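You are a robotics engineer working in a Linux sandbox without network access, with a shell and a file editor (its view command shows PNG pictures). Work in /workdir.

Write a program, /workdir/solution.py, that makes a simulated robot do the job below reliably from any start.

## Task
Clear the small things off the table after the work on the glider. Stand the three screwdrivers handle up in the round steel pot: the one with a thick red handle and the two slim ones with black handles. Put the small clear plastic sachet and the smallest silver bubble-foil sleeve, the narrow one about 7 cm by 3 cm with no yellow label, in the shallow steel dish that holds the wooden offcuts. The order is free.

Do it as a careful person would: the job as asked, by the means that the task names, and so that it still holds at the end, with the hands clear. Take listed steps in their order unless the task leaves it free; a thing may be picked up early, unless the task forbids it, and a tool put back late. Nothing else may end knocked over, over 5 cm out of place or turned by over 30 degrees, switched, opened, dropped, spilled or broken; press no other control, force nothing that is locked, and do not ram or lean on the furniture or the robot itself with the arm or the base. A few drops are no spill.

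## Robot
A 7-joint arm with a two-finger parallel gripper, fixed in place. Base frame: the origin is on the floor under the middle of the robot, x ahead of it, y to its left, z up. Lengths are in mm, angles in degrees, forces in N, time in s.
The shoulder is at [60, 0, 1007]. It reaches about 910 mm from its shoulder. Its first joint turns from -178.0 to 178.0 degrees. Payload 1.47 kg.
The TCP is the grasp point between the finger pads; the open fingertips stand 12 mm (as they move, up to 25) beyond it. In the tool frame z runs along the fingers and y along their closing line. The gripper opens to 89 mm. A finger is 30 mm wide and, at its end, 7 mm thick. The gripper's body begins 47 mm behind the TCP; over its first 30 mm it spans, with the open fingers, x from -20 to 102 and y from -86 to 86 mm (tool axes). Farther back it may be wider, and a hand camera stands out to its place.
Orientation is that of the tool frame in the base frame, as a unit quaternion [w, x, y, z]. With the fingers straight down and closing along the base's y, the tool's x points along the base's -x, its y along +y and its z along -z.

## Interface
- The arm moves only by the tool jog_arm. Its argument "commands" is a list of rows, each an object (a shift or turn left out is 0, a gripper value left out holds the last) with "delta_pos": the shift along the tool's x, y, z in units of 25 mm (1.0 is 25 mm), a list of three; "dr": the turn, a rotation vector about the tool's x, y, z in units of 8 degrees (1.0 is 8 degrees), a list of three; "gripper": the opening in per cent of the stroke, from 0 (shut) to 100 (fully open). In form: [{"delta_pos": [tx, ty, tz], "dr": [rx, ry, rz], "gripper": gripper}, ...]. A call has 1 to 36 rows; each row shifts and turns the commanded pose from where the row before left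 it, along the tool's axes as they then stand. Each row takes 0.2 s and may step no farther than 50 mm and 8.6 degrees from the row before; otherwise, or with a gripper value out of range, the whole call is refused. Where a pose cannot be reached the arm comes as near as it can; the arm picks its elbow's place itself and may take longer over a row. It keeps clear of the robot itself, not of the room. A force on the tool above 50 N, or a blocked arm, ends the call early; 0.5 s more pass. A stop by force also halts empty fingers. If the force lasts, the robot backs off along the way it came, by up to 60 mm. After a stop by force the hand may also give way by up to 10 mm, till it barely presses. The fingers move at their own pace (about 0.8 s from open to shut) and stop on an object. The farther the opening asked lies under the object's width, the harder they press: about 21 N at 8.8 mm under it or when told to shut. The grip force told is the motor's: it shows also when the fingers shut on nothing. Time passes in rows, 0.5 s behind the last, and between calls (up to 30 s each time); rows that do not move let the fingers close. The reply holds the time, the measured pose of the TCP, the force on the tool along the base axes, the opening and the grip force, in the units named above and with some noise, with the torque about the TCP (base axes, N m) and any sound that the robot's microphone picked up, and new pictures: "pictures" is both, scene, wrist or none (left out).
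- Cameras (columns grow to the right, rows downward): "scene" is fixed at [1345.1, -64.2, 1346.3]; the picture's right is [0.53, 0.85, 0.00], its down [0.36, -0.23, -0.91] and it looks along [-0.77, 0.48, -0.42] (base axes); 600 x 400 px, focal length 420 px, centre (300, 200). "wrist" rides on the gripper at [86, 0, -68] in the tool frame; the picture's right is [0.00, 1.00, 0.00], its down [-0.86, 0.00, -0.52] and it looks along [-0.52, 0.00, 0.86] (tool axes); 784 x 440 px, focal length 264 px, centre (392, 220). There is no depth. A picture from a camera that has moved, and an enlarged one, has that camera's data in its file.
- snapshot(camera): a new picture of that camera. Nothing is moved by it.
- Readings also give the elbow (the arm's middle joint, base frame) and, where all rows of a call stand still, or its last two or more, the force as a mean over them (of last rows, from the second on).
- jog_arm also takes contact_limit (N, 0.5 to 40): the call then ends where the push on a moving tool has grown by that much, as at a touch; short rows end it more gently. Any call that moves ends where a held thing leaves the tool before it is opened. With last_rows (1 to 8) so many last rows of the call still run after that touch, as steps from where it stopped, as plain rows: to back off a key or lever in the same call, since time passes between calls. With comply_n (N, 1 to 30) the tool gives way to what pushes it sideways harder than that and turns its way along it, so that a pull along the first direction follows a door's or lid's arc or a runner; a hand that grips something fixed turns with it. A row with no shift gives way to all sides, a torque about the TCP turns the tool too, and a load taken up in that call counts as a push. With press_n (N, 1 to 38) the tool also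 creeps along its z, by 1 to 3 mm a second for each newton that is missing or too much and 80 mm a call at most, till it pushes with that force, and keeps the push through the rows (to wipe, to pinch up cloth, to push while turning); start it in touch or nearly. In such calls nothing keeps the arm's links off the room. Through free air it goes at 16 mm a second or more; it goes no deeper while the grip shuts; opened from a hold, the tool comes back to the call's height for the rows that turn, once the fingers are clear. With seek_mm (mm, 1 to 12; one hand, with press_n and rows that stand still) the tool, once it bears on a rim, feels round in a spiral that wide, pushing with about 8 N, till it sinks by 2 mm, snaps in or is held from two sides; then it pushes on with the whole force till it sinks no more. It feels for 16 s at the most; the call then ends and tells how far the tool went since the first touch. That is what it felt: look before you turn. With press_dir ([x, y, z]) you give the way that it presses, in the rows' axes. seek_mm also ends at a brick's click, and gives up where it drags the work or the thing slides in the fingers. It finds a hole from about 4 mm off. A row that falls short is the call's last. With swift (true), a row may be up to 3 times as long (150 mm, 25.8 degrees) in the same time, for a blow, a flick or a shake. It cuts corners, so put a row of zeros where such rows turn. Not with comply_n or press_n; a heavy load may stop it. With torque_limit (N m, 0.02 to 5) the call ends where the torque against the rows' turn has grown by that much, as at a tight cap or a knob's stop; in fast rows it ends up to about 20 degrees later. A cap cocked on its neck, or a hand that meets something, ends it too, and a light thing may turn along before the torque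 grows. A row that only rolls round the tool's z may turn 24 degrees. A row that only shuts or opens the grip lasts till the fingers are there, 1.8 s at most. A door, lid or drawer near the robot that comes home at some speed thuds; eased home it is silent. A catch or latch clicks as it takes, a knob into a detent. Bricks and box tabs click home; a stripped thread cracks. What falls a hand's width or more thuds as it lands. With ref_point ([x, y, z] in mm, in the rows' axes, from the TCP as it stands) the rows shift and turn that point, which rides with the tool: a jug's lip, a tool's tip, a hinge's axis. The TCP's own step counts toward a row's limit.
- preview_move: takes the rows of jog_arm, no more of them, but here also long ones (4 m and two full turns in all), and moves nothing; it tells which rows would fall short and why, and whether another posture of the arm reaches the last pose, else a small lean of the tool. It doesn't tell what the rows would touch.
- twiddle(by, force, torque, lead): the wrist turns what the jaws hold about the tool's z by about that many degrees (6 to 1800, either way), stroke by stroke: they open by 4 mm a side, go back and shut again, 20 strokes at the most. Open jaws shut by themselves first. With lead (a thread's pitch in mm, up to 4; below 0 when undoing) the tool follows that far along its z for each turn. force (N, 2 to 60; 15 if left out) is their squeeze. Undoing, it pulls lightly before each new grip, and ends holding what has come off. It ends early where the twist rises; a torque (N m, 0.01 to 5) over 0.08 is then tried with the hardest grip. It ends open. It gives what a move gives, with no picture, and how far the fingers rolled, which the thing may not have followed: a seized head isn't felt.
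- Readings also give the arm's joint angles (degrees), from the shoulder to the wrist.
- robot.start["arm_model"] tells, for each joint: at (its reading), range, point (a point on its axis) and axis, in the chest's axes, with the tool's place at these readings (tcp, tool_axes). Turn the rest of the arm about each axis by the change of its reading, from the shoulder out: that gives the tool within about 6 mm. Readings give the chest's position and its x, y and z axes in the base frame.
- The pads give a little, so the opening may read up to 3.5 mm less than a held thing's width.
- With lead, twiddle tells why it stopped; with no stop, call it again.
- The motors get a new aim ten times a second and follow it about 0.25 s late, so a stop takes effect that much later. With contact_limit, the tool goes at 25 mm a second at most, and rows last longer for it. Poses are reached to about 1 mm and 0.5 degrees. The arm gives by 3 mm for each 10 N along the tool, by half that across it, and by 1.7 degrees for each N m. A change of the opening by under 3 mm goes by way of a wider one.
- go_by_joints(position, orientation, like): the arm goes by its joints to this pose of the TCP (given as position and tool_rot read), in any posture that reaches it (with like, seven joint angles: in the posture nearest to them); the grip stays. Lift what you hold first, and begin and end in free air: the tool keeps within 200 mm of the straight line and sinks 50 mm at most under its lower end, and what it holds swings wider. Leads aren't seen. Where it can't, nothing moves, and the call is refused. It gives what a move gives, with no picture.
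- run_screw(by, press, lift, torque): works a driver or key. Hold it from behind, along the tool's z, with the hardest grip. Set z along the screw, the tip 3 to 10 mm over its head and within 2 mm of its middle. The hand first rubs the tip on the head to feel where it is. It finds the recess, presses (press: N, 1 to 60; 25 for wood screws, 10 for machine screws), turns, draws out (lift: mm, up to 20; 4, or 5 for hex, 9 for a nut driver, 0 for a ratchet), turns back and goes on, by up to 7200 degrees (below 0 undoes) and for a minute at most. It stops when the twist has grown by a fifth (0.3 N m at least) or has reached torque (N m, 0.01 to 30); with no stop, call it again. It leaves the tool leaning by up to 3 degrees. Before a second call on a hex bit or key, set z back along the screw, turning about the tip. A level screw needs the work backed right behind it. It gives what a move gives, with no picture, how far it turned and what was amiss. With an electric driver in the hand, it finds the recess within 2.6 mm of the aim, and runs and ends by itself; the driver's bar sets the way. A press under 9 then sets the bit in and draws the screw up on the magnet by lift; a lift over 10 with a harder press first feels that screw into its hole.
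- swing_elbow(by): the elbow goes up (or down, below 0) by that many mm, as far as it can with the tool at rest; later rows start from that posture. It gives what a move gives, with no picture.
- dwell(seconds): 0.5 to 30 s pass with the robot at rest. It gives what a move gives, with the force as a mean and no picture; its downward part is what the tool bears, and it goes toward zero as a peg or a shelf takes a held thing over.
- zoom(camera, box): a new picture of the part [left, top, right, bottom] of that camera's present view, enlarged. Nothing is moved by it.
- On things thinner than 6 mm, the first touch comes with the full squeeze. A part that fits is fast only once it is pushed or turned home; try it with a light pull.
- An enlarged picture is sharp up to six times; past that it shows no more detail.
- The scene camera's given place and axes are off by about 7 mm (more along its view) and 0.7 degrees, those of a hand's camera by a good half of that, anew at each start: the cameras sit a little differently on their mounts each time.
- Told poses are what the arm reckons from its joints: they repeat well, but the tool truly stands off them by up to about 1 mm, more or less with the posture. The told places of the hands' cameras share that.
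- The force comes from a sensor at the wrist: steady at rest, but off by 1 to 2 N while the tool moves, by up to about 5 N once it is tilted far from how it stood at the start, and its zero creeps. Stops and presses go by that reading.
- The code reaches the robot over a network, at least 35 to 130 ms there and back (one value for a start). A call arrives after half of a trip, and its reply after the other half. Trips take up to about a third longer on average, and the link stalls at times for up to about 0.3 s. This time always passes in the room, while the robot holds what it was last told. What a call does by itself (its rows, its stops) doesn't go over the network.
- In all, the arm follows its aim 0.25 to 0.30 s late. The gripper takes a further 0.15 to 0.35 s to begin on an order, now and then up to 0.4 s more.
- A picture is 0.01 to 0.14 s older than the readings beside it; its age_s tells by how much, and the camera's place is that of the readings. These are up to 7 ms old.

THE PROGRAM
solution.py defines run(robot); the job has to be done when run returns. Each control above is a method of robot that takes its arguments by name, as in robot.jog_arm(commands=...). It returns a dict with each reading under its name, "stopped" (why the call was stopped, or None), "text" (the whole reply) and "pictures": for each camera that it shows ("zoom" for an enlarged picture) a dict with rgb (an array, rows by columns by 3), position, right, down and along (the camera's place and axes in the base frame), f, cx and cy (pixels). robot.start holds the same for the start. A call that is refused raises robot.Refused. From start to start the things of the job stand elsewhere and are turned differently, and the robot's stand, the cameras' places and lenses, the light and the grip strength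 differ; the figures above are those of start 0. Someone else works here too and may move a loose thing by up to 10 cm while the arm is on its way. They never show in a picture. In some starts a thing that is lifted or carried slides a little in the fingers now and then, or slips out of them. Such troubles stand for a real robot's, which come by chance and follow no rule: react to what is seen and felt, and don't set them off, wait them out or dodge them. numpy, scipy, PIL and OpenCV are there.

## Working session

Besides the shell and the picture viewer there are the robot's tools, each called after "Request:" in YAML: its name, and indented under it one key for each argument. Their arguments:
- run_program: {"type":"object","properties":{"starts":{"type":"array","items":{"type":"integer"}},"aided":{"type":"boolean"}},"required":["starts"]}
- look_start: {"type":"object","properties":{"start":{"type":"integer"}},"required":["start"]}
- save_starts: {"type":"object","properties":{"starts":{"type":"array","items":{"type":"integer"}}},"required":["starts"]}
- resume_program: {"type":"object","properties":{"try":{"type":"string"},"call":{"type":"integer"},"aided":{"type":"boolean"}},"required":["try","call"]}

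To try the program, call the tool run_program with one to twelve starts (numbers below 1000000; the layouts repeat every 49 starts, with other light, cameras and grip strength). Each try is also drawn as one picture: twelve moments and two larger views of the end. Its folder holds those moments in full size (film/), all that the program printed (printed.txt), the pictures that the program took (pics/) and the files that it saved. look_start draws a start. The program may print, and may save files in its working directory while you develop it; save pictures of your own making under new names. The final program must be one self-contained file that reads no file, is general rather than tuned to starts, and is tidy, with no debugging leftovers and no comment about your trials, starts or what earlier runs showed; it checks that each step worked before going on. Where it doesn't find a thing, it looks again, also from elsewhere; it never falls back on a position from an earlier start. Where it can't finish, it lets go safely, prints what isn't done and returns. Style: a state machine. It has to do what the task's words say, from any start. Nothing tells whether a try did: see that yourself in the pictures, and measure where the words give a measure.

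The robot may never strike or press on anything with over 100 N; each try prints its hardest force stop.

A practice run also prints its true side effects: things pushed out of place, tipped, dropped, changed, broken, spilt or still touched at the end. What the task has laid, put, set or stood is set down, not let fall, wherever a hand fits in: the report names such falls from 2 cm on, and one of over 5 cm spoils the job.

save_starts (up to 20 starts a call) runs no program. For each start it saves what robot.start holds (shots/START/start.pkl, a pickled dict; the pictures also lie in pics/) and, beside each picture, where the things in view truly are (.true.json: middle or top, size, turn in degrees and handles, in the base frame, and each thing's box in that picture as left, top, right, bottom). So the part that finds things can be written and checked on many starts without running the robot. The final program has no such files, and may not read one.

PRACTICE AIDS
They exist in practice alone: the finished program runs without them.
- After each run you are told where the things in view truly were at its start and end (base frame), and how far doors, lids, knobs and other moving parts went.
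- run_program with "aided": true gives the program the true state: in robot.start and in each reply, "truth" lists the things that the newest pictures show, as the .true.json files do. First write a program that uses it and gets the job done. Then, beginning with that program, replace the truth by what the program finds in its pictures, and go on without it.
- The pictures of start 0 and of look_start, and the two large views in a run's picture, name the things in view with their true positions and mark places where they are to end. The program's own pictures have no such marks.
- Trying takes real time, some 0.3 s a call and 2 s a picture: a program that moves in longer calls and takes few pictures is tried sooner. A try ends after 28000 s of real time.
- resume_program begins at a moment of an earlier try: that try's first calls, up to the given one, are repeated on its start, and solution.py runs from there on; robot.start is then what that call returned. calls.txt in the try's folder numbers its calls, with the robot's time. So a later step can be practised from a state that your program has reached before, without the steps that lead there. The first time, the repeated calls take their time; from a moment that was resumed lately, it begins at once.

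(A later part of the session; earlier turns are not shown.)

```bash
cd /workdir && sed -n 420,960p solution.py
```

```text
        masks = [patch.morph(patch.red > 0.45, cv2.MORPH_CLOSE, 3)]
    else:
        masks = [patch.light < -0.6, patch.light < -0.85,
                 (patch.light < -0.4) & (patch.grey > 0.25)]
        masks = [patch.morph(mask & (patch.red < 0.2), cv2.MORPH_CLOSE, 2) for mask in masks]
        masks = [mask & ~patch.morph(mask, cv2.MORPH_OPEN, 16) for mask in masks]
    handle = driver.shaft_from - driver.body_from
    area = handle * driver.width
    for mask in masks:
        for outline in patch.blobs(patch.morph(mask, cv2.MORPH_OPEN, 3.6), area / 3, area * 2):
            outline = patch.view.relevel(outline, patch.z, patch.table.z + driver.width / 2)
            centroid, yaw = long_axis(outline)
            local = turned(outline - centroid, -yaw)
            length, width = np.ptp(local[:, 0]), 2 * np.median(np.abs(local[:, 1])) + patch.mm
            middle = centroid + heading(yaw) * (local[:, 0].min() + length / 2)
            ahead, behind = (shaft_evidence(patch, driver, middle + heading(a) * length / 2, a)
                             for a in (yaw, yaw + 180.0))
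            yaw = yaw if ahead > behind else wrap(yaw + 180.0)
            score = likeness((length - handle) / 8, (width - driver.width) / 2.5)
            flanks = lattice(np.linspace(-0.5, 0.5, 21) * length, [-width / 2 - 4, width / 2 + 4])
            bare = patch.sample(patch.grey, middle + turned(flanks, yaw)) < 0.2
            if bare.reshape(-1, 2).mean(axis=0).min() < 0.3:
                score *= 0.5
            yield Sighting(middle - heading(yaw) * (driver.body_from + handle / 2), yaw, score,
                           sure=abs(ahead - behind) > 0.06)


def find_packets(patch, packet):
    area = packet.length * packet.width
    if packet.glitters:
        masks = [patch.grey > 0.27, (patch.grey > 0.35) & (patch.light > -0.7)]
    else:
        masks = [(patch.grey > level) & (patch.light > -0.3) for level in (0.14, 0.2)]
    for mask in masks:
        mask = patch.morph(patch.morph(mask, cv2.MORPH_CLOSE, 2), cv2.MORPH_OPEN, 5)
        for outline in patch.blobs(mask, 0.4 * area, 1.3 * area):
            middle, yaw, length, width = narrowest_box(outline)
            core = middle + turned(lattice(np.arange(-8.0, 9.0), np.arange(-6.0, 7.0)), yaw)
            light, grey = patch.sample(patch.light, core), patch.sample(patch.grey, core)
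            score = likeness((length - packet.length) / 6, (width - packet.width) / 4)
            if (light.std() > 0.1) != packet.glitters:
                score *= 0.6
            if grey.mean() < 0.3 or light.mean() < -0.7:
                continue
            outline = patch.view.relevel(outline, patch.z, patch.table.z + packet.height / 2)
            centroid, axis_yaw = long_axis(outline)
            yaw = axis_yaw if length > 2 * width else yaw
            local = turned(outline - centroid, -yaw)
            if local[:, 0].max() < -local[:, 0].min():
                yaw, local = wrap(yaw + 180.0), -local
            smooth = np.abs(np.diff(light.reshape(17, 13), axis=0)).mean() < 0.04
            yield Sighting(centroid, yaw, score, local, smooth=smooth)


def find_dishes(patch, dish):
    area = dish.length * dish.width
    for neck in (2, 30):
        steel = patch.morph(patch.grey > 0.35, cv2.MORPH_OPEN, 2)
        steel = patch.morph(filled(steel, area / 3 / patch.mm ** 2), cv2.MORPH_OPEN, neck)
        for outline in patch.blobs(steel, 0.75 * area, 1.3 * area):
            middle, yaw, length, width = narrowest_box(outline)
            floor = middle + turned(lattice(np.arange(-50, 51, 5), np.arange(-30, 31, 5)), yaw)
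            if np.median(patch.sample(patch.light, floor)) > -0.8:
                yield Sighting(middle, yaw,
                               likeness((length - dish.length) / 6, (width - dish.width) / 6))


def find_pots(patch, pot):
    radius = pot.width / 2
    span = np.arange(-int(38 / patch.mm), int(38 / patch.mm) + 1) * patch.mm
    distance = np.hypot(span, span[:, None])
    steel, seen = (patch.grey > 0.4).astype(np.float32), patch.seen.astype(np.float32)
    shares = []
    for ring in (np.abs(distance - radius + 4) < 2.5, np.abs(distance - radius - 4.5) < 2.5):
        ring = (ring / ring.sum()).astype(np.float32)
        shares.append(cv2.filter2D(steel, -1, ring) / np.maximum(cv2.filter2D(seen, -1, ring), 0.4))
    response = shares[0] - shares[1]
    peaks = (response > 0.4) & (response == ndimage.maximum_filter(response, len(span)))
    spokes, radii = heading(np.arange(0.0, 360.0, 5.0)), np.arange(radius - 7, radius + 7, 0.25)
    for middle in patch.to_base(np.argwhere(peaks)[:, ::-1]):
        places = middle + spokes[:, None] * radii[:, None]
        fall = -ndimage.gaussian_filter1d(patch.sample(patch.grey, places), 3, axis=1, order=1)
        visible = patch.sample(patch.seen, places).min(axis=1) > 0.99
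        usable = visible & (fall.max(axis=1) > 0.012)
        edge = places[np.arange(len(spokes)), fall.argmax(axis=1)][usable]
        if len(edge) < 20:
            continue
        fit = least_squares(lambda c, e=edge: np.linalg.norm(e - c, axis=1) - radius + 0.3,
                            middle, loss="cauchy", f_scale=0.7)
        on_circle = np.count_nonzero(np.abs(fit.fun) < 1.3)
        yield Sighting(fit.x, 0.0, (on_circle / max(visible.sum(), 30)) ** 2)


def find(view, table, things, middle=WORK_MIDDLE, half_size=WORK_HALF_SIZE, mm=1.0):
    """For each thing, its sightings within reach in one view, the best first."""
    patches, found = {}, {}
    for thing in things:
        height = thing.height if isinstance(thing, Vessel) else 4.0
        if height not in patches:
            patches[height] = TonePatch(view, table, height, middle, half_size, mm)
        finder = (find_drivers if isinstance(thing, Driver) else
                  find_packets if isinstance(thing, Packet) else
                  find_pots if thing is POT else find_dishes)
        sightings = [sighting for sighting in finder(patches[height], thing)
                     if sighting.score > 0.25 and polar(sighting.xy)[0] < WORK_RADIUS]
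        found[thing] = []
        for sighting in sorted(sightings, key=lambda s: -s.score):
            if all(apart(thing, sighting, other) > 20 for other in found[thing]):
                found[thing].append(sighting)
    return found


def middle_of(thing, sighting):
    """The middle of a thing; for a screwdriver, that of its coloured handle."""
    if isinstance(thing, Driver):
        return sighting.along((thing.body_from + thing.shaft_from) / 2)
    return sighting.xy


def apart(thing, first, second):
    return np.linalg.norm(middle_of(thing, first) - middle_of(thing, second))


def vote(thing, sightings):
    """One sighting for each place where views saw the thing, the best supported first."""
    groups = []
    for sighting in sorted(sightings, key=lambda s: -s.score - s.sure):
        group = next((g for g in groups if apart(thing, g[0], sighting) < 12), None)
        if group is None:
            groups.append([sighting])
        else:
            group.append(sighting)
    return [group[0] for group in sorted(groups, key=lambda g: -sum(s.score for s in g))]


# -------------------------------------------------------------------- checks

def still_there(view, table, thing, sighting):
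    """Whether what the hand leaves in view of a thing's place shows the thing."""
    height = thing.height if isinstance(thing, Vessel) else thing.height / 2
    patch = TonePatch(view, table, height, middle_of(thing, sighting), 100.0,
                      0.7 if thing is POT else 0.5)
    if thing is POT:
        return any(apart(POT, seen, sighting) < 10.0 and seen.score > 0.15
                   for seen in find_pots(patch, POT))
    if thing is DISH:
        square = lattice(*[np.linspace(-0.5, 0.5, 21)] * 2)
        local = square[np.abs(square).max(axis=1) == 0.5] * [DISH.length - 12, DISH.width - 12]
    elif isinstance(thing, Packet):
        local = 0.7 * sighting.outline
    else:
        local = lattice(np.arange(thing.body_from + 3.0, thing.shaft_from - 3.0), [0.0])
    places = sighting.xy + turned(local, sighting.yaw)
    places = places[patch.sample(patch.seen, places) > 0.99]
    covered = patch.morph((patch.grey > 0.14) | (patch.red > 0.4), cv2.MORPH_DILATE, 4)
    return patch.sample(covered, places).sum() >= 0.8 * len(places)


def overturned(packet, sighting, first):
    """Whether a packet now shows a plain underside, or the mirror image of its first outline."""
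    if packet.glitters:
        return sighting.smooth and not first.smooth
    new, old = (np.interp(np.arange(360), bearing(edge.T), np.linalg.norm(edge, axis=1), period=360)
                for edge in (sighting.outline, first.outline))
    plain, mirrored = (min(np.std(np.roll(radii, turn) - old) for turn in range(360))
                       for radii in (new, new[::-1]))
    return mirrored < 0.7 * plain


def passes_rim(view, table, driver, pot_xy, yaw):
    """Whether a held screwdriver hides the pot's far rim but not its near wall."""

    def sample(image, along, asides, heights):
        local = lattice([along], asides, table.z + POT.height + heights)
        pixels = view.project(np.c_[pot_xy + turned(local[:, :2], yaw), local[:, 2]])
        return ndimage.map_coordinates(image, pixels.T[::-1], order=0).reshape(len(asides), -1)

    rim, wall = np.arange(-3.0, 4.0, 0.25), np.arange(-6.0, -1.0, 0.25)
    _, red, light = (tone - np.median(sample(tone, POT.width / 2, np.arange(-20.0, 21.0), wall))
                     for tone in cv2.split(tones(view.rgb)))
    handle = morph(red > 0.4 if driver.colour == "red" else light < -0.55, cv2.MORPH_OPEN, 5)
    middle = (view.tcp[:2] - pot_xy) @ heading(yaw + 90.0) + np.arange(-3.0, 4.0)
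    return (sample(handle, -POT.width / 2, middle, rim).all(axis=1).any()
            and not sample(handle, POT.width / 2, middle, wall).all(axis=1).any())


class Contents:
    """What a close view shows in a vessel, on a grid in the vessel's own frame."""

    MM = 0.5

    def __init__(self, view, table, vessel, sighting):
        self.vessel, self.sighting = vessel, sighting
        half_size = np.array([vessel.length, vessel.width]) / 2
        self.corner = -half_size - 10.0
        local = np.dstack(np.meshgrid(*(np.arange(low, -low, self.MM) for low in self.corner)))
        patch = TonePatch(view, table, vessel.height - 3, sighting.xy, 100.0, self.MM)
        places = sighting.xy + turned(local, sighting.yaw)
        self.grey, self.red, self.light = (patch.sample(tone, places)
                                           for tone in (patch.grey, patch.red, patch.light))
        _, green, blue = cv2.split(np.log(cv2.GaussianBlur(patch.rgb, (0, 0), 0.7) + 8.0))
        self.yellow = patch.sample(green - blue, places)
        self.to_wall = (half_size[0] - 1 - np.linalg.norm(local, axis=2) if vessel is POT else
                        (half_size - 6 - np.abs(local)).min(axis=2))

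    def distance_to(self, masks):
        """Distance to the area that any of the masks covers, below nought inside it."""
        area = np.any(masks, axis=0).astype(np.uint8)
        outside, inside = (cv2.distanceTransform(part, cv2.DIST_L2, cv2.DIST_MASK_PRECISE)
                           for part in (1 - area, area))
        return np.minimum((outside - inside) * self.MM, 100.0)

    def under(self, shape, places, distances):
        """The distances under a shape's points, with a column for each place where it is put."""
        cells = (places[:, None] + shape - self.corner) / self.MM
        return ndimage.map_coordinates(distances, cells.T[::-1], order=1, mode="nearest")

    def wood(self):
        """Where the dish's floor shows something yellower than its steel."""
        floor = self.to_wall > 0
        wooden = floor & (self.yellow > np.median(self.yellow[floor]) + 0.08)
        return morph(wooden, cv2.MORPH_OPEN, 5 / self.MM)

    def gain(self, before, taken):
        """The area that a new thing covers since an earlier look, or None."""
        if self.vessel is POT:
            new = (np.abs(self.light - before.light) > 0.3) | (self.red - before.red > 0.35)
            new &= self.to_wall > 0
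            width, area = 3.0, 40.0
        else:
            change = self.light + self.grey - before.light - before.grey
            floor = self.distance_to([self.wood(), before.wood(), *taken]) > 2.0
            floor &= self.to_wall > 0
            new = floor & (np.abs(change - np.median(change[floor])) > 0.04)
            new = filled(morph(new, cv2.MORPH_CLOSE, 2 / self.MM), 250 / self.MM ** 2)
            width, area = 15.0, 450.0
        _, labels, stats, _ = cv2.connectedComponentsWithStats(
            morph(new, cv2.MORPH_OPEN, width / self.MM).astype(np.uint8))
        sizes = stats[1:, cv2.CC_STAT_AREA] * self.MM ** 2
        return labels == sizes.argmax() + 1 if sizes.max(initial=0.0) > area else None


# -------------------------------------------------------- things in the hand

class Hold:
    """A thing between the fingers, in the tool frame, as it lies once they have centred it."""

    def __init__(self, thing, sighting, table, arm):
        self.thing, self.opening, self.taken_at = thing, thing.width, arm.pose
        z = table.z + thing.height / 2
        self.origin = (np.r_[sighting.xy, z] - arm.position) @ arm.axes
        self.axis = np.r_[heading(sighting.yaw), 0.0] @ arm.axes
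        if isinstance(thing, Driver):
            self.origin[1] = self.axis[1] = 0.0
            self.axis /= np.linalg.norm(self.axis)
            self.tip = self.origin + self.axis * thing.length
            along = np.linspace(0.0, thing.length, 12)
            self.balls = np.c_[self.origin + np.outer(along, self.axis), thing.width_at(along) / 2]
            gripped_at = ([0.0, 0.0, fingertip_z(0.0)] - self.origin) @ self.axis
            self.thinnest = thing.width_at(gripped_at + PAD_HALF_WIDTH)
        else:
            edge = self.origin + turned(sighting.outline, sighting.yaw) @ arm.axes[:2]
            between = edge[np.abs(edge[:, 0]) < PAD_HALF_WIDTH, 1]
            edge[:, 1] -= (between.min() + between.max()) / 2
            self.opening = self.thinnest = np.ptp(between)
            self.tip = edge[sighting.outline[:, 0].argmax()]
            self.balls = np.insert(edge[::max(1, len(edge) // 40)], 3, thing.height / 2, axis=1)

    def fits(self, opening):
        """Whether fingers that stopped at this opening can have the thing between them."""
        return 0.55 * self.thinnest < opening < 1.45 * self.opening

    def sighting(self, pose):
        """Where the thing would lie if let go at a pose."""
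        axes = axes_of(pose)
        return Sighting(pose[:2] + (axes @ self.origin)[:2], bearing(axes @ self.axis), 0.0)


# ---------------------------------------------------------------- free space

def hand_balls(opening):
    """Balls (x, y, z, radius) in the tool frame that cover fingers, body, camera and wrist."""
    half, tip = opening / 2, fingertip_z(opening)
    side = [(x, half + 3.5, tip - 4, 4) for x in (-11, 0, 11)]
    side += [(x, half + 6, tip - back, 7) for x in (-8, 8) for back in (14, 28)]
    side += [(0, half + 12, tip - 45, 14), (0, half + 28, tip - 57, 13),
             (0, half + 42, tip - 67, 14), (90, 20, -78, 22)]
    side += [(0, 25, z, 32) for z in (-72, -100, -130)]
    middle = [(-42, 0, -96, 26), (55, 0, -103, 15)] + [(0, 0, z, 48) for z in (-165, -205, -245)]
    return np.vstack([side, np.array(side) * [1, -1, 1, 1], middle])


def wrist_of(poses):
    """Where the arm's last joint and the end of its forearm lie, roughly, at one or more poses."""
    along = axes_of(poses)[..., 2]
    joint = np.asarray(poses)[..., :3] - 247.0 * along
    inward = (SHOULDER - joint) * [1.0, 1.0, 0.0]
    inward -= along * (inward * along).sum(axis=-1, keepdims=True)
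    return joint, joint + 76.0 * inward / (np.linalg.norm(inward, axis=-1, keepdims=True) + 1e-6)


def body_points(thing, sighting):
    """Points on a thing that lies or stands on the table, with z from the table."""
    if isinstance(thing, Driver):
        local = lattice(np.arange(0.0, thing.length + 1, 5), [-0.4, 0.4], [0.8])
        local[:, 1] *= thing.width_at(local[:, 0])
        local[:, 2] *= thing.width
    elif thing is POT:
        angles, levels = lattice(np.arange(0, 360, 12), np.arange(8, thing.height + 1, 8)).T
        local = np.c_[heading(angles) * thing.width / 2, levels]
    else:
        local = lattice(np.linspace(-0.5, 0.5, 21) * thing.length,
                        np.linspace(-0.5, 0.5, 15) * thing.width, [thing.height])
    return np.c_[sighting.xy + turned(local[:, :2], sighting.yaw), local[:, 2]]


class Space:
    """The table's extent and what stands on it, from where views show no bare table."""

    CELL = 8.0
    CORNER = WORK_MIDDLE - WORK_HALF_SIZE
    SIZE = tuple((2 * WORK_HALF_SIZE / CELL).astype(int).tolist())
    LEVELS = np.arange(4.0, 330.0, CELL)

    def __init__(self, views, table):
        self.table = table
        bare = sum(self.shown(view, self.bare_pixels(view), 0.0) for view in views)
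        seen = sum(self.shown(view, view.open_pixels, 0.0) for view in views)
        ground = ndimage.binary_opening(bare > 0.6 * seen, iterations=5).astype(np.uint8)
        regions, _ = cv2.findContours(ground, cv2.RETR_EXTERNAL, cv2.CHAIN_APPROX_SIMPLE)
        hull = cv2.convexHull(max(regions, key=cv2.contourArea))
        self.edge = (self.CORNER + hull[:, 0] * self.CELL).astype(np.float32)
        inside = ndimage.binary_erosion(cv2.fillConvexPoly(ground * 0, hull, 1), iterations=4)
        self.cells = self.CORNER + np.dstack(np.indices(inside.shape)[::-1]) * self.CELL
        self.heights = inside * self.LEVELS[-1]
        self.obstacles = None
        for view in views:
            self.carve(view)

    def bare_pixels(self, view):
        bare = self.table.shows_in(tones(cv2.medianBlur(view.rgb, 3))).astype(np.uint8)
        return cv2.morphologyEx(bare, cv2.MORPH_CLOSE, np.ones((4, 4))) * view.open_pixels

    def shown(self, view, pixels, height):
        return view.on_plane(pixels, self.CORNER, self.table.z + height, self.SIZE, self.CELL) > 200

    def carve(self, view):
        """Cuts the clutter down to below every line of sight that ends on bare table."""
        bare = self.bare_pixels(view)
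        for level in self.LEVELS:
            seen_through = self.shown(view, bare, level)
            self.heights[seen_through & (self.heights >= level)] = level - self.CELL

    def arrange(self, places, without, tallest):
        """Sets the obstacles: clutter, known things not left out, and handles over the pot."""
        points = []
        for thing, sighting in places.items():
            body = body_points(thing, sighting)
            distance, _ = cKDTree(body[:, :2]).query(self.cells, distance_upper_bound=40.0)
            self.heights[distance < (31.0 if thing is POT else 10.0)] = 0.0
            if thing not in without:
                points.append(body)
        if POT in places and POT not in without:
            angles, levels = lattice(np.arange(0, 360, 15),
                                     np.arange(POT.floor + tallest, POT.height, -10)).T
            points.append(np.c_[places[POT].xy + heading(angles) * levels[:, None] / 3, levels])
        points += [np.insert(self.cells[self.heights >= level], 2, level, axis=1)
                   for level in self.LEVELS]
        self.obstacles = cKDTree(np.vstack(points) + UP * self.table.z)

    def inside(self, xy):
        """How far a place lies inside the table's edge."""
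        return cv2.pointPolygonTest(self.edge, (float(xy[0]), float(xy[1])), True)

    def room_for(self, thing, sighting):
        """The least gap between obstacles and a thing that lies on the table."""
        return self.obstacles.query(body_points(thing, sighting) + UP * self.table.z)[0].min()

    def clearance(self, poses, opening, hold=None, with_table=False):
        """For each pose, the least gap between obstacles and the hand with what it holds."""
        poses = np.array(poses)
        balls = np.vstack([hand_balls(opening)] + ([hold.balls] if hold else []))
        centres = poses[:, None, :3] + np.einsum("nij,bj->nbi", axes_of(poses), balls[:, :3])
        centres = np.concatenate([centres, wrist_of(poses)[1][:, None]], axis=1)
        distance, _ = self.obstacles.query(centres, distance_upper_bound=110.0)
        if with_table:
            distance = np.minimum(distance, centres[..., 2] - self.table.z)
        return np.minimum(distance - np.r_[balls[:, 3], 55.0], 50.0).min(axis=1)


# ------------------------------------------------------------------- the arm

class Setback(Exception):
    """A step did not work out."""


class Arm:
    """The robot's controls in terms of poses, with its latest readings."""

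    def __init__(self, robot):
        self.robot = robot
        self.reading = robot.start

    @property
    def position(self):
        return np.array(self.reading["position"], float)

    @property
    def axes(self):
        return Rotation.from_quat(np.roll(self.reading["tool_rot"], -1)).as_matrix()

    @property
    def opening(self):
        return self.reading["opening"]

    @property
    def grip_force(self):
        return self.reading["grip_force"]

    @property
    def joints(self):
        return np.array(self.reading["joint angles"], float)

    @property
    def pose(self):
        axes = self.axes
        return np.r_[self.position, bearing(axes[:, 1]) + 90.0, bearing([-axes[2, 2], axes[2, 0]])]

    def rows(self, route, step, turn):
        """Rows along a route from the present pose; its yaws run on from the present yaw."""
        position, axes, rows = self.position, self.axes, []
        for pose in subdivide([self.pose, *route], step, turn):
            target = axes_of(pose)
            spin = Rotation.from_matrix(axes.T @ target).as_rotvec(degrees=True)
            rows.append({"delta_pos": (axes.T @ (pose[:3] - position) / 25.0).tolist(),
                         "dr": (spin / 8.0).tolist()})
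            position, axes = pose[:3], target
        return rows

    def windings(self, goal):
        """The goal with its yaw reached either way round, the kinder way for the wrist first."""
        here, joints = self.pose, self.joints
        roll = joints[6] + joints[4] * np.cos(np.radians(joints[5]))
        swing = polar(wrist_of(goal)[0])[1] - polar(wrist_of(here)[0])[1]
        turns = wrap(goal[3] - here[3]) + np.array([-360.0, 0.0, 360.0])
        rolls = np.abs(roll + swing - turns)
        return [np.r_[goal[:3], here[3] + turns[index], goal[4]]
                for index in np.argsort(rolls) if rolls[index] <= max(215.0, rolls.min())]

    def spin_to(self, goal):
        return abs(self.windings(goal)[0][3] - self.pose[3])

    def reaches(self, route):
        rows = self.rows(route, 120.0, 20.0)
        try:
            return "fall short" not in self.robot.preview_move(commands=rows)["text"]
        except self.robot.Refused:
            return False

    def jog(self, rows, **options):
        """Runs rows; returns why they were stopped, or None."""
        for first in range(0, len(rows), 36):
            self.reading = self.robot.jog_arm(commands=rows[first:first + 36], **options)
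            if self.reading["stopped"]:
                break
        return self.reading["stopped"]

    def follow(self, route, step=30.0, opening=None):
        rows = self.rows(route, step, 7.0) + [{}, {}]
        if opening is not None:
            rows[0]["gripper"] = 100.0 * opening / STROKE
        stopped = self.jog(rows)
        if stopped or np.linalg.norm(self.position - route[-1][:3]) > 8.0:
            raise Setback(stopped or "the arm fell short")

    def nearby(self, pose):
        """The pose with its yaw reached the short way round."""
        yaw = self.pose[3]
        return np.r_[pose[:3], yaw + wrap(pose[3] - yaw), pose[4]]

    def move(self, pose, step=20.0, opening=None):
        self.follow([self.nearby(pose)], step, opening)

    def shift(self, offset, step=12.0):
        self.move(shifted(self.pose, offset), step)

    def feel(self, pose, step):
        """Moves towards a pose until something is touched; returns whether it was."""
        return bool(self.jog(self.rows([self.nearby(pose)], step, 2.0), contact_limit=3.0))

    def touch_down(self, pose, above, below):
        """Sinks to just above a pose, then slowly to just below it; returns whether it touched."""
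        return (self.feel(shifted(pose, UP * above), 4.0)
                or self.feel(shifted(pose, UP * -below), 0.8))

    def grip(self, opening):
        self.jog([{"gripper": float(np.clip(100.0 * opening / STROKE, 0.0, 100.0))}, {}, {}])

    def is_twisted(self):
        return abs(self.joints[2]) > 40.0 or abs(self.joints[4]) > 80.0

    def untwist(self, pose):
        """Goes by the joints to a pose in free air, with the elbow up and the wrist plain."""
        azimuth = polar(pose)[1]
        self.reading = self.robot.go_by_joints(
            position=pose[:3].tolist(),
            orientation=np.roll(Rotation.from_matrix(axes_of(pose)).as_quat(), 1).tolist(),
            like=[azimuth, -15.0, 0.0, 110.0, 0.0, 80.0, wrap(azimuth - pose[3])])

    def picture(self, box=None):
        if box is None:
            return self.robot.snapshot(camera="wrist")["pictures"]["wrist"]
        return self.robot.zoom(camera="wrist", box=box)["pictures"]["zoom"]


# --------------------------------------------------------------------- plans
# A choice is a list of poses: one to travel to, then those that must be reachable from it.

TRAVEL_OPENING = 60.0
WRIST_RADIUS = 570.0
FOREARM_REACH = 642.0
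FLIP_GRASP_TILT = 55.0
FLIP_RELEASE_TILT = -49.0


def cheapest_first(ranked):
    return [item for _, item in sorted(ranked, key=lambda pair: pair[0])]


def approach_opening(thing):
    return thing.width + (20.0 if isinstance(thing, Driver) else 16.0)


def routes(here, goal, upright):
    """Ever higher routes to a goal that keep away from the arm's foot."""
    for slant, rise in itertools.product((0.5, 0.0), (None, 0.0, 35.0, 70.0, 110.0, 160.0, 220.0)):
        start, end = here.copy(), goal.copy()
        for pose in (start, end) if rise is not None else ():
            climb = max(here[2], goal[2]) + rise - pose[2]
            radius, azimuth = polar(pose)
            inward = np.clip(radius - WRIST_RADIUS, 0.0, slant * climb)
```

```bash
cd /workdir && sed -n 960,1540p solution.py
```

```text
            inward = np.clip(radius - WRIST_RADIUS, 0.0, slant * climb)
            pose[:3] += np.r_[-inward * heading(azimuth), climb]
        halfway = (start + end) / 2
        radius, azimuth = polar(halfway)
        if upright:
            place = polar_pose(420.0, azimuth, halfway[2], 0.0, 0.0)[:3]
            yield [start, np.r_[place, start[3], 0.0], np.r_[place, end[3], 0.0], end, goal]
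        else:
            least = min(320.0, (polar(start)[0] + polar(end)[0]) / 2)
            halfway[:2] += heading(azimuth) * max(least - radius, 0.0)
            yield [start, halfway, end, goal]


def on_table(table, xy, yaw, tilt):
    """The pose in which the nearly shut fingertips rest on the table at a place."""
    corner = [-PAD_HALF_WIDTH * np.sign(tilt), 0.0, fingertip_z(0.0)]
    return pose_with(corner, np.r_[xy, table.z], yaw, tilt)


def end_grasps(space, thing, sighting):
    """Slanted grasps (cost, pose) near the blunt end, with which a thing can be upended."""
    if isinstance(thing, Packet):
        xy = sighting.along(-0.22 * thing.length)
        return [(0.0, on_table(space.table, xy, sighting.yaw, FLIP_GRASP_TILT))]
    xy = sighting.along(thing.grip_at)
    return [(abs(tilt - 39.0) / 3, on_table(space.table, xy, sighting.yaw, tilt))
            for tilt in (40.0, 35.0, 46.0, 30.0)]


def shifting_grasps(space, driver, sighting):
    """Grasps (cost, pose) that serve to lay a screwdriver elsewhere; best where it balances."""
    spots = [driver.balance_at, *np.linspace(5.0, driver.length - 7.0, 8)]
    for along, skew in lattice(spots, [0, -20, 20]):
        xy, yaw = sighting.along(along), sighting.yaw + skew
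        if skew == 0 or space.room_for(driver, Sighting(xy - heading(yaw) * along, yaw, 0.0)) > 5.0:
            cost = abs(along - driver.balance_at) / 5 + abs(skew) / 2
            cost += 20.0 * (along > driver.shaft_from)
            for way, tilt in lattice([0, 180], [0, 12, 24, 35, 45, 55, -15, -30]):
                yield cost + abs(tilt) / 4 + way / 90, on_table(space.table, xy, yaw + way, tilt)


def upright_grasps(space, packet, sighting):
    """Grasps (cost, pose) from straight above, across a packet's widest part."""
    along, across = sighting.outline.T
    widest = (along[across.argmin()] + along[across.argmax()]) / 2
    spot = 0.7 * widest if packet.length > 2 * packet.width else 0.0
    for way, slide in lattice([0.0, 180.0], packet.length * np.array([0.0, -0.1, 0.1])):
        xy = sighting.along(spot + slide)
        yield abs(slide), on_table(space.table, xy, sighting.yaw + way, 0.0)


def edge_grasps(space, packet, sighting):
    """Grasps (cost, pose) of any part of a packet, which serve to lay it elsewhere."""
    for skew, slide in lattice(np.arange(0, 360, 15), np.linspace(-0.4, 0.4, 9) * packet.length):
        along, across = turned(sighting.outline, -skew).T
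        between = across[np.abs(along - slide) < PAD_HALF_WIDTH]
        if along.min() < slide < along.max() and np.ptp(between) < approach_opening(packet) - 6.0:
            yaw = sighting.yaw + skew
            xy = sighting.xy + turned([slide, (between.min() + between.max()) / 2], yaw)
            yield abs(slide) + np.ptp(between), on_table(space.table, xy, yaw, 0.0)


def grasp_choices(space, thing, grasps):
    """Hover and grasp poses for those grasps that have room."""
    ranked = []
    for cost, pose in grasps:
        hover = shifted(pose, np.r_[-20.0 * np.sign(pose[4]) * heading(pose[3]), 55.0])
        radius, azimuth = polar(pose)
        joint, forearm = wrist_of(pose)
        if (polar(joint)[0] > max(WRIST_RADIUS, radius + 1.0)
                or np.linalg.norm(forearm - SHOULDER) > FOREARM_REACH):
            continue
        gap = min(*space.clearance(np.linspace(hover, pose, 5), approach_opening(thing)),
                  *space.clearance([hover], TRAVEL_OPENING))
        if gap > 2.0:
            cost += max(15.0 - gap, 0.0) + max(abs(wrap(pose[3] - azimuth)) - 100.0, 0.0) / 10
            ranked.append((cost, [hover, pose]))
    return cheapest_first(ranked)


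def table_choices(space, arm, hold):
    """Poses above and on bare table where the held thing would lie handily.

    A packet held by its end is stood on its tip, leaning over, so that it lies down turned over.
    """
    here, table, thing = arm.pose, space.table, hold.thing
    z, tilt = hold.taken_at[[2, 4]]
    turn = wrap(hold.sighting(hold.taken_at).yaw - hold.taken_at[3])
    ranked = []
    for radius, swing, twist in lattice([400, 450, 500, 550], np.arange(-36, 37, 6),
                                        [-100, -75, -50, -20, 20, 50, 75, 100]):
        pose = polar_pose(radius, polar(here)[1] + swing, z, twist - turn, tilt)
        lying = hold.sighting(pose)
        if isinstance(thing, Packet) and tilt > FLIP_GRASP_TILT / 2:
            pose = pose_with(hold.tip, np.r_[pose[:2], table.z], pose[3], FLIP_RELEASE_TILT)
        poses = [pose, cheapest_first(end_grasps(space, thing, lying))[0]]
        room = min(space.room_for(thing, lying) - 15.0, *space.clearance(poses, TRAVEL_OPENING),
                   *(space.inside(end) - 30.0 for end in body_points(thing, lying)[[0, -1]]))
        if room > 10.0 and max(polar(joint)[0] for joint in wrist_of(poses)[0]) < WRIST_RADIUS:
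            cost = (np.linalg.norm(pose[:2] - here[:2]) + arm.spin_to(pose)
                    + abs(abs(twist) - 75.0) + 4 * max(40.0 - room, 0.0))
            ranked.append((cost, [shifted(pose, UP * 25.0), pose]))
    return cheapest_first(ranked)


def retreat_choices(space, here, hold):
    """Poses a short way to the side that leave a tight spot, the roomiest first."""
    ends = [shifted(here, np.r_[60.0 * heading(yaw), 0.0]) for yaw in range(0, 360, 20)]
    return cheapest_first([(-space.clearance(np.linspace(here, end, 7), hold.opening, hold).sum(),
                            [end]) for end in ends])


def upright_pose(hold, tip, yaw, lean=0.0):
    """The pose that stands a held screwdriver with its tip at a place."""
    return pose_with(hold.tip, tip, yaw, bearing(hold.axis[[0, 2]]) - 90.0 + lean)


def pot_choices(arm, hold, floor, height, former_yaw):
    """Poses with the screwdriver upright: beside the pot, over it and on its floor."""
    ranked = []
    for twist in (-140, -125, -110, -95, -80, 80, 95, 110, 125, 140):
        yaw = polar(floor)[1] + twist
        poses = [upright_pose(hold, floor + np.r_[aside * heading(yaw), rise], yaw)
                 for aside, rise in ((60.0, height), (5.0, height), (5.0, 0.0))]
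        cost = abs(abs(twist) - 105) + arm.spin_to(poses[0]) / 8
        if former_yaw is not None:
            cost += abs(wrap(yaw - former_yaw)) / 2
        ranked.append((cost, poses))
    return cheapest_first(ranked)


def dish_choices(arm, hold, contents, taken):
    """Poses above and on the dish's floor for a held packet.

    Free floor round the packet counts most, then room for the fingers, then slack for
    a packet that has slid along the pads and for the fingers' spread as they let go.
    """
    dish, to_wall = contents.sighting, contents.to_wall
    to_things = contents.distance_to([contents.wood(), *taken])
    edge = hold.balls[:, :2] * [1, -1]
    packet = np.vstack([edge, (edge + edge.mean(axis=0)) / 2])
    slid = np.vstack([edge + [6.0, 0.0], edge - [6.0, 0.0]])
    fingers, spread, sweep = (
        lattice(np.linspace(-1, 1, 7) * PAD_HALF_WIDTH, np.r_[sides, -sides])
        for sides in hold.opening / 2 + np.array([[0, 5, 9], [9, 12, 15], [12, 17, 22]]))
    wishes = ((3.0, np.min, packet, np.minimum(to_things, to_wall + 1).clip(-50.0, 2.5)),
              (1.0, np.min, fingers, to_things.clip(-4.0, 2.0)),
              (1.0, np.min, fingers, to_wall.clip(-12.0, 1.0)),
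              (0.5, np.min, slid, to_wall.clip(-50.0, 1.0)),
              (0.7, np.min, spread, to_things.clip(-6.0, 1.0)),
              (6.0, np.mean, sweep, to_things.clip(-7.0, 1.0)))
    places = lattice(np.arange(-45, 46, 1.5), np.arange(-27, 28, 1.5))
    ranked = []
    for yaw in np.arange(0.0, 360.0, 7.5):
        merits = sum(weight * pooled(contents.under(turned(shape, yaw), places, gaps), axis=0)
                     for weight, pooled, shape, gaps in wishes)
        xy = dish.xy + turned(places[merits.argmax()], dish.yaw)
        pose = np.r_[xy, hold.taken_at[2] + DISH.floor, dish.yaw + yaw, 0.0]
        twist = abs(wrap(pose[3] - polar(pose)[1]))
        cost = arm.spin_to(pose) / 200 + max(twist - 150.0, 0.0) / 10 - merits.max()
        ranked.append((cost, [shifted(pose, UP * 30.0), pose]))
    return cheapest_first(ranked)


# ------------------------------------------------------------------- the job

# Places to look over the table from: radius, azimuth, twist and tilt.
SURVEYS = (
    ((400, -55, -30, 30), (330, -40, -110, 0), (450, -20, 10, 35), (330, 10, 0, 25),
     (450, 35, -10, 35), (330, 50, 110, 0), (400, 65, 30, 30), (320, 85, -10, 15)),
    ((450, -70, 0, 35), (470, -40, 0, 40), (300, -30, 0, 10), (470, -8, 0, 40), (300, 15, 0, 10),
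     (470, 22, 0, 40), (470, 52, 0, 40), (300, 60, 0, 10), (450, 85, 0, 35)))
SURVEY_Z = SHOULDER[2] + 110.0
# Sides to look at a place from: the hand's twist, and how much farther out it stands.
SIDES = ((0.0, 0.0), (70.0, 0.0), (-70.0, 0.0), (0.0, 100.0))
# Where tips go down, from the pot's middle: one slot for each screwdriver, and spare ones.
POT_SLOTS = ((5.0, 5.0), (5.0, -5.0), (5.0, 0.0))
SPARE_SLOTS = ((3.0, 12.0), (3.0, -12.0))
PACKET_SQUEEZE = 6.0
MOST_TRIES = 20
MOST_MISSES = 8
MOST_RECOVERIES = 3
UNUSABLE_PICTURE = (ValueError, IndexError, cv2.error)


class State(Enum):
    SURVEY = auto()
    CHOOSE = auto()
    LOCATE = auto()
    APPROACH = auto()
    GRASP = auto()
    TURN = auto()
    STAND = auto()
    LAY = auto()
    VERIFY = auto()
    RECOVER = auto()
    FINISH = auto()
    END = auto()


class Job:
    """The state machine. Each state is a method that returns the next state."""

    def __init__(self, robot):
        self.arm = Arm(robot)
        self.mount = np.zeros(6)
        self.table = self.space = None
        self.leads = {}            # thing: where the last survey may have seen it
        self.places = {}           # thing: where it is taken to lie
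        self.contents = {}         # vessel: the latest look into it
        self.former_contents = {}  # vessel: the look that a new thing is measured against
        self.done = {}             # thing: the area that it covers in its vessel
        self.lifted = {}           # thing: how it lay when it was first lifted
        self.tries, self.misses, self.alarms = Counter(), Counter(), Counter()
        self.surveys = self.recoveries = 0
        self.thing = self.hold = self.grasp_pose = self.after_grasp = self.pot_yaw = None

    def run(self):
        state = State.SURVEY
        while state is not State.END:
            try:
                state = getattr(self, state.name.lower())()
            except (Setback, self.arm.robot.Refused, *UNUSABLE_PICTURE) as setback:
                print(f"{state.name.lower()}: {setback}")
                state = State.END if state is State.FINISH else State.RECOVER
        for thing in ORDER:
            place = f"in the {vessel_for(thing).name}"
            print(f"Done: the {thing.name} is {place}." if thing in self.done else
                  f"Not done: the {thing.name} was not seen {place}.")

    # ---- states

    def survey(self):
        """Looks over the whole table; the first time, also calibrates the camera."""
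        stations = SURVEYS[self.surveys % len(SURVEYS)]
        self.surveys += 1
        self.rest()
        views = []
        for radius, azimuth, twist, tilt in stations[::1 if self.arm.position[1] < 0 else -1]:
            goal = self.arm.windings(polar_pose(radius, azimuth, SURVEY_Z, twist, tilt))[0]
            if self.arm.reaches([goal]):
                self.arm.follow([goal], 40.0, TRAVEL_OPENING)
                views.append(self.view())
        if len(views) < 3:
            raise Setback("too few places to look from")
        if self.table is None:
            self.mount, self.table = calibrate(views) or (self.mount, None)
        if self.table is None:
            raise Setback("the table was not made out")
        self.space = Space(views, self.table)
        things = [thing for thing in (*ORDER, POT, DISH) if thing not in self.done]
        found = [find(view, self.table, things) for view in views]
        self.leads = {thing: vote(thing, [seen for part in found for seen in part[thing]
                                          if self.space.inside(middle_of(thing, seen)) > -40.0])
                      for thing in things}
        self.places = {thing: leads[0] for thing, leads in self.leads.items() if leads}
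        self.contents.clear()
        return State.CHOOSE

    def choose(self):
        """Takes the next thing; one that keeps being missed is looked for anew, then put last."""
        self.recoveries = 0
        if self.space is None:
            return State.SURVEY if self.surveys < 3 else State.FINISH
        waiting = [thing for thing in ORDER if thing not in self.done
                   and self.tries[thing] < MOST_TRIES and self.misses[thing] < MOST_MISSES]
        if not waiting:
            return State.FINISH
        self.thing = min(waiting, key=lambda thing: self.misses[thing] // 4)
        self.tries[self.thing] += 1
        self.misses[self.thing] += 1
        return State.SURVEY if self.misses[self.thing] % 4 == 3 else State.LOCATE

    def locate(self):
        """Looks closely at the thing and its vessel. A thing that fell may lie in the vessel."""
        if self.arm.is_twisted():
            self.rest()
        vessel = vessel_for(self.thing)
        is_known = vessel in self.places and vessel in self.contents
        if not is_known and not self.seek(vessel):
            return State.SURVEY
        if self.seek(self.thing):
            self.former_contents[vessel] = self.contents[vessel]
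            return State.APPROACH
        return State.VERIFY if self.thing in self.lifted else State.SURVEY

    def approach(self):
        """Chooses a grasp, hovers over it and makes sure that the thing still lies there."""
        thing, sighting = self.thing, self.places[self.thing]
        if isinstance(thing, Driver):
            ways = [(end_grasps, State.STAND), (shifting_grasps, State.TURN)]
        elif (thing in self.lifted and overturned(thing, sighting, self.lifted[thing])
              and self.tries[thing] < MOST_TRIES / 2):
            ways = [(end_grasps, State.TURN), (edge_grasps, State.TURN)]
        else:
            ways = [(upright_grasps, State.LAY), (edge_grasps, State.TURN)]
        self.arrange(without=[thing])
        for grasps, after_grasp in ways:
            choices = grasp_choices(self.space, thing, grasps(self.space, thing, sighting))
            choice = self.travel(choices)
            if choice:
                break
        else:
            raise Setback(f"no way to grasp the {thing.name}")
        self.grasp_pose, self.after_grasp = choice[1], after_grasp
        view, middle = self.view(), middle_of(thing, sighting)
        for seen in find(view, self.table, [thing], middle, 110.0, 0.5)[thing]:
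            if apart(thing, seen, sighting) < 6.0:
                self.grasp_pose[:2] += middle_of(thing, seen) - middle
                sighting.xy = sighting.xy + middle_of(thing, seen) - middle
        self.check_place(view, thing)
        return State.GRASP

    def grasp(self):
        """Feels for the table, shuts the fingers just above it and lifts the thing."""
        arm, thing, pose = self.arm, self.thing, self.grasp_pose
        arm.grip(approach_opening(thing))
        if not (arm.feel(shifted(pose, UP * 22.0), 5.0) or arm.touch_down(pose, 4.0, 8.0)):
            raise Setback("the table was not felt")
        if arm.position[2] > pose[2] + 5.0:
            raise Setback("the fingers came down on something")
        arm.shift(UP * (0.6 + fingertip_z(thing.width) - fingertip_z(arm.opening)))
        self.check_place(self.view(), thing)
        hold = Hold(thing, self.places[thing], self.table, arm)
        arm.grip(0.0 if isinstance(thing, Driver) else hold.opening - PACKET_SQUEEZE)
        if arm.grip_force < 6.0:
            arm.grip(arm.opening - PACKET_SQUEEZE)
        if not hold.fits(arm.opening) or arm.grip_force < 2.0:
            raise Setback(f"the {thing.name} is not between the fingers")
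        self.hold, hold.opening = hold, arm.opening
        self.lifted.setdefault(thing, self.places.pop(thing))
        self.misses[thing] = 0
        arm.shift(UP * 30.0, 8.0)
        self.check_hold()
        return self.after_grasp

    def turn(self):
        """Lays a thing where it can be grasped properly; a packet right side up."""
        self.set_down()
        return State.CHOOSE

    def stand(self):
        """Lowers the screwdriver tip first on to the pot's floor and lets it lean on the rim."""
        arm, hold, standing = self.arm, self.hold, self.standing_lengths()
        floor = np.r_[self.places[POT].xy, self.table.z + POT.floor]
        height = max(standing, default=POT.height) + 21.0
        self.arrange(without=[POT])
        choices = [poses for poses in pot_choices(arm, hold, floor, height, self.pot_yaw)
                   if self.space.clearance(poses, 40.0, hold).min() > 10.0]
        yaw = self.carry(choices, "the pot")[0][3]
        for slot in (POT_SLOTS[len(standing)], *SPARE_SLOTS):
            if self.lower_tip(floor + np.r_[turned(slot, yaw), 0.0], height, yaw):
                break
        else:
            raise Setback("the tip does not come to rest on the pot's floor")
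        if not passes_rim(self.view(), self.table, self.thing, floor[:2], yaw):
            raise Setback("the handle does not pass through the pot's mouth")
        self.pot_yaw = yaw
        self.let_go(hold.opening + 14.0, -60.0 * arm.axes[:, 2])
        return State.VERIFY

    def lay(self):
        """Lowers the packet over free floor of the dish until it touches, and lets go."""
        arm = self.arm
        choices = dish_choices(arm, self.hold, self.contents[DISH], self.areas_in(DISH))
        pose = self.carry(choices, "the dish")[1]
        self.check_place(self.view(), DISH)
        arm.touch_down(pose, 18.0, 5.0)
        self.check_hold()
        self.check_place(self.view(), DISH)
        arm.shift(UP * 0.5)
        self.let_go(arm.opening + 4.0, UP * 40.0)
        return State.VERIFY

    def verify(self):
        """Looks into the vessel: the thing is done once it shows there."""
        vessel = vessel_for(self.thing)
        if self.seek(vessel):
            area = self.contents[vessel].gain(self.former_contents[vessel], self.areas_in(vessel))
            if area is not None:
                self.done[self.thing] = area
                self.former_contents[vessel] = self.contents[vessel]
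                return State.CHOOSE
        print(f"The {self.thing.name} does not show in the {vessel.name}; looking for it.")
        return State.SURVEY

    def recover(self):
        """After a setback: forgets the looks into the vessels, gets clear and empties the hand."""
        arm = self.arm
        self.contents.clear()
        self.recoveries += 1
        if self.recoveries > MOST_RECOVERIES:
            return State.FINISH
        if self.holds():
            arm.shift(UP * (100.0 if isinstance(self.thing, Driver) else 30.0))
            self.set_down()
            return State.CHOOSE
        if self.hold:
            self.places[self.thing] = self.hold.sighting(arm.pose)
        self.let_go(max(arm.opening, approach_opening(self.thing or ORDER[0])), UP * 40.0)
        return State.CHOOSE

    def finish(self):
        """Lowers what is still held until it touches, lets go and takes the hand away."""
        arm = self.arm
        if self.holds():
            arm.feel(shifted(arm.pose, UP * (self.hold.taken_at[2] - arm.position[2])), 2.0)
            self.let_go(approach_opening(self.thing), UP * 50.0)
        self.hold = None
        self.rest()
        return State.END

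    # ---- handling

    def holds(self):
        return (self.hold is not None and self.arm.opening > 0.55 * self.hold.opening
                and self.arm.grip_force > 1.5)

    def check_hold(self):
        if not self.holds():
            raise Setback(f"the {self.thing.name} slipped out")

    def let_go(self, opening, retreat):
        self.hold = None
        self.arm.grip(opening)
        self.arm.shift(retreat, 7.0)

    def carry(self, choices, goal):
        """Takes the held thing to the first choice within reach, and returns that choice."""
        self.arrange()
        choice = self.travel(choices)
        if not choice and self.travel(retreat_choices(self.space, self.arm.pose, self.hold)):
            choice = self.travel(choices)
        if not choice:
            raise Setback(f"no way to {goal} with the {self.thing.name}")
        self.check_hold()
        return choice

    def set_down(self):
        """Lays the held thing on a free part of the table and lets go."""
        self.arrange()
        pose = self.carry(table_choices(self.space, self.arm, self.hold), "a free place")[1]
        self.arm.touch_down(pose, 4.0, 5.0)
        self.check_hold()
        self.places[self.thing] = self.hold.sighting(self.arm.pose)
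        self.let_go(approach_opening(self.thing), UP * 45.0)

    def lower_tip(self, spot, height, yaw):
        """Lowers the screwdriver from a height; returns whether it rests on the pot's floor."""
        arm, hold = self.arm, self.hold
        arm.move(upright_pose(hold, spot + UP * height, yaw), 15.0)
        if arm.feel(upright_pose(hold, spot + UP * (POT.height - 20.0), yaw), 5.0):
            self.check_hold()
            self.check_place(self.view(), POT)
            return False
        self.check_place(self.view(), POT)
        lean = 10.0 if self.thing.width < 12.0 else 4.0
        touched = any(arm.feel(upright_pose(hold, spot + UP * rise, yaw, tilt), step)
                      for rise, tilt, step in ((12, 0.0, 4.0), (9, lean, 3.0), (-15, lean, 1.0)))
        self.check_hold()
        return touched and (arm.position + arm.axes @ hold.tip - spot)[2] < 18.0

    # ---- moving

    def standing_lengths(self):
        return [thing.length for thing in self.done if isinstance(thing, Driver)]

    def arrange(self, without=()):
        """Takes all that lies on the table, but for the given things, as obstacles."""
        self.space.arrange(self.places, without, max(self.standing_lengths(), default=0.0))

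    def is_clear(self, route):
        opening = self.hold.opening if self.hold else TRAVEL_OPENING
        poses = subdivide([self.arm.pose, self.arm.pose, *route], 12.0, 5.0)
        gaps = self.space.clearance(poses, opening, self.hold, with_table=True)
        return gaps.min() >= min(20.0, gaps[0] - 1.0, gaps[-1] - 1.0)

    def travel(self, choices):
        """Goes to the first choice that has a clear route and is within reach; returns it."""
        for upright, choice in itertools.product((False, True), choices[:24]):
            for goal in self.arm.windings(choice[0]):
                onward = [pose + goal - choice[0] for pose in choice[1:]]
                route = next(filter(self.is_clear, routes(self.arm.pose, goal, upright)), None)
                if route is not None and self.arm.reaches(route + onward):
                    self.arm.follow(route, opening=None if self.hold else TRAVEL_OPENING)
                    return choice
        return None

    def rest(self):
        """Raises the empty hand into free air and straightens the arm there."""
        arm = self.arm
        radius, azimuth = polar(arm.position)
        twist = wrap(arm.pose[3] - azimuth)
        if self.space and arm.position[2] < SURVEY_Z - 40.0:
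            self.arrange()
            if not self.travel([[polar_pose(400.0, azimuth, SURVEY_Z, twist * share, tilt)]
                                for share in (1.0, 0.5) for tilt in (0.0, arm.pose[4])]):
                arm.shift(UP * (SURVEY_Z - 40.0 - arm.position[2]), 25.0)
        if arm.is_twisted() or self.space is None:
            arm.untwist(polar_pose(min(radius, 400.0), azimuth, SURVEY_Z + 30.0, 0.0, 0.0))

    def go_over(self, xy, twist, farther):
        """Brings the camera over a place; returns whether there was a way."""
        radius, azimuth = polar(xy)
        tilt = 25.0 if radius > 300.0 else 10.0
        radius = np.clip(radius - 80.0, 280.0, 560.0) + farther
        self.arrange()
        return bool(self.travel([[polar_pose(radius - back, azimuth, self.table.z + z, twist, tilt)]
                                 for z, back in ((215.0, 0.0), (250.0, 50.0))]))

    # ---- looking

    def view(self):
        return View(self.arm.picture(), self.arm, self.mount, 2.0 if self.table else 8.0)

    def close_view(self, wide, xy, height, half):
        """An enlarged view of a square round a place, from where a wide view was just taken."""
        corners = np.r_[xy, self.table.z + height] + lattice([-half, half], [-half, half], [0])
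        pixels, size = wide.project(corners), np.array(wide.rgb.shape[1::-1])
        low = np.clip(pixels.min(axis=0), 0, size - 80)
        high = np.clip(pixels.max(axis=0), low + 80, size)
        return View(self.arm.picture([int(n) for n in (*low, *high)]), self.arm, self.mount)

    def inspect(self, thing, xy, side):
        """Looks closely for a thing at or near a place; notes where it is, if it is there."""
        for _ in range(2):
            if not self.go_over(xy, *side):
                return False
            wide = self.view()
            self.space.carve(wide)
            found = find(wide, self.table, [thing], xy, 260.0, 0.7)[thing]
            if not found:
                return False
            aimed, xy = xy, middle_of(thing, found[0])
            if np.linalg.norm(xy - aimed) < 40.0:
                break
        half = 0.7 * thing.length if isinstance(thing, Driver) else 0.5 * thing.length + 25.0
        close = self.close_view(wide, xy, thing.height if thing is POT else 0.0, half)
        found = find(close, self.table, [thing], xy, half + 20.0, 0.5)[thing]
        if not found or found[0].score < 0.45 or not found[0].sure:
            return False
        if thing not in self.places or apart(thing, found[0], self.places[thing]) > 8.0:
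            self.alarms[thing] = 0
        sighting = self.places[thing] = found[0]
        if isinstance(thing, Vessel):
            if thing in self.former_contents:
                yaw = self.former_contents[thing].sighting.yaw
                sighting.yaw = yaw + wrap(2 * (sighting.yaw - yaw)) / 2
            self.contents[thing] = Contents(close, self.table, thing, sighting)
            self.former_contents.setdefault(thing, self.contents[thing])
        return True

    def seek(self, thing):
        """Inspects the thing's last place from all sides, other leads, then what the pot hides."""
        last = [middle_of(thing, self.places[thing])] if thing in self.places else []
        leads = [middle_of(thing, lead) for lead in self.leads[thing][:3]]
        looks = list(itertools.product(last, SIDES))
        looks += [(xy, SIDES[0]) for xy in leads
                  if all(np.linalg.norm(xy - known) > 100.0 for known in last)]
        if POT in self.places and thing is not POT:
            looks.append((self.places[POT].xy, SIDES[-1]))
        if any(self.inspect(thing, xy, side) for xy, side in looks):
            return True
        self.places.pop(thing, None)
        print(f"The {thing.name} was not found; looking again.")
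        return False

    def check_place(self, view, thing):
        """Raises the alarm if a thing seems gone, unless close looks twice found it unmoved."""
        if self.alarms[thing] < 2 and not still_there(view, self.table, thing, self.places[thing]):
            self.alarms[thing] += 1
            raise Setback(f"the {thing.name} no longer shows in its place")

    def areas_in(self, vessel):
        return [area for thing, area in self.done.items() if vessel_for(thing) is vessel]


def run(robot):
    Job(robot).run()
```

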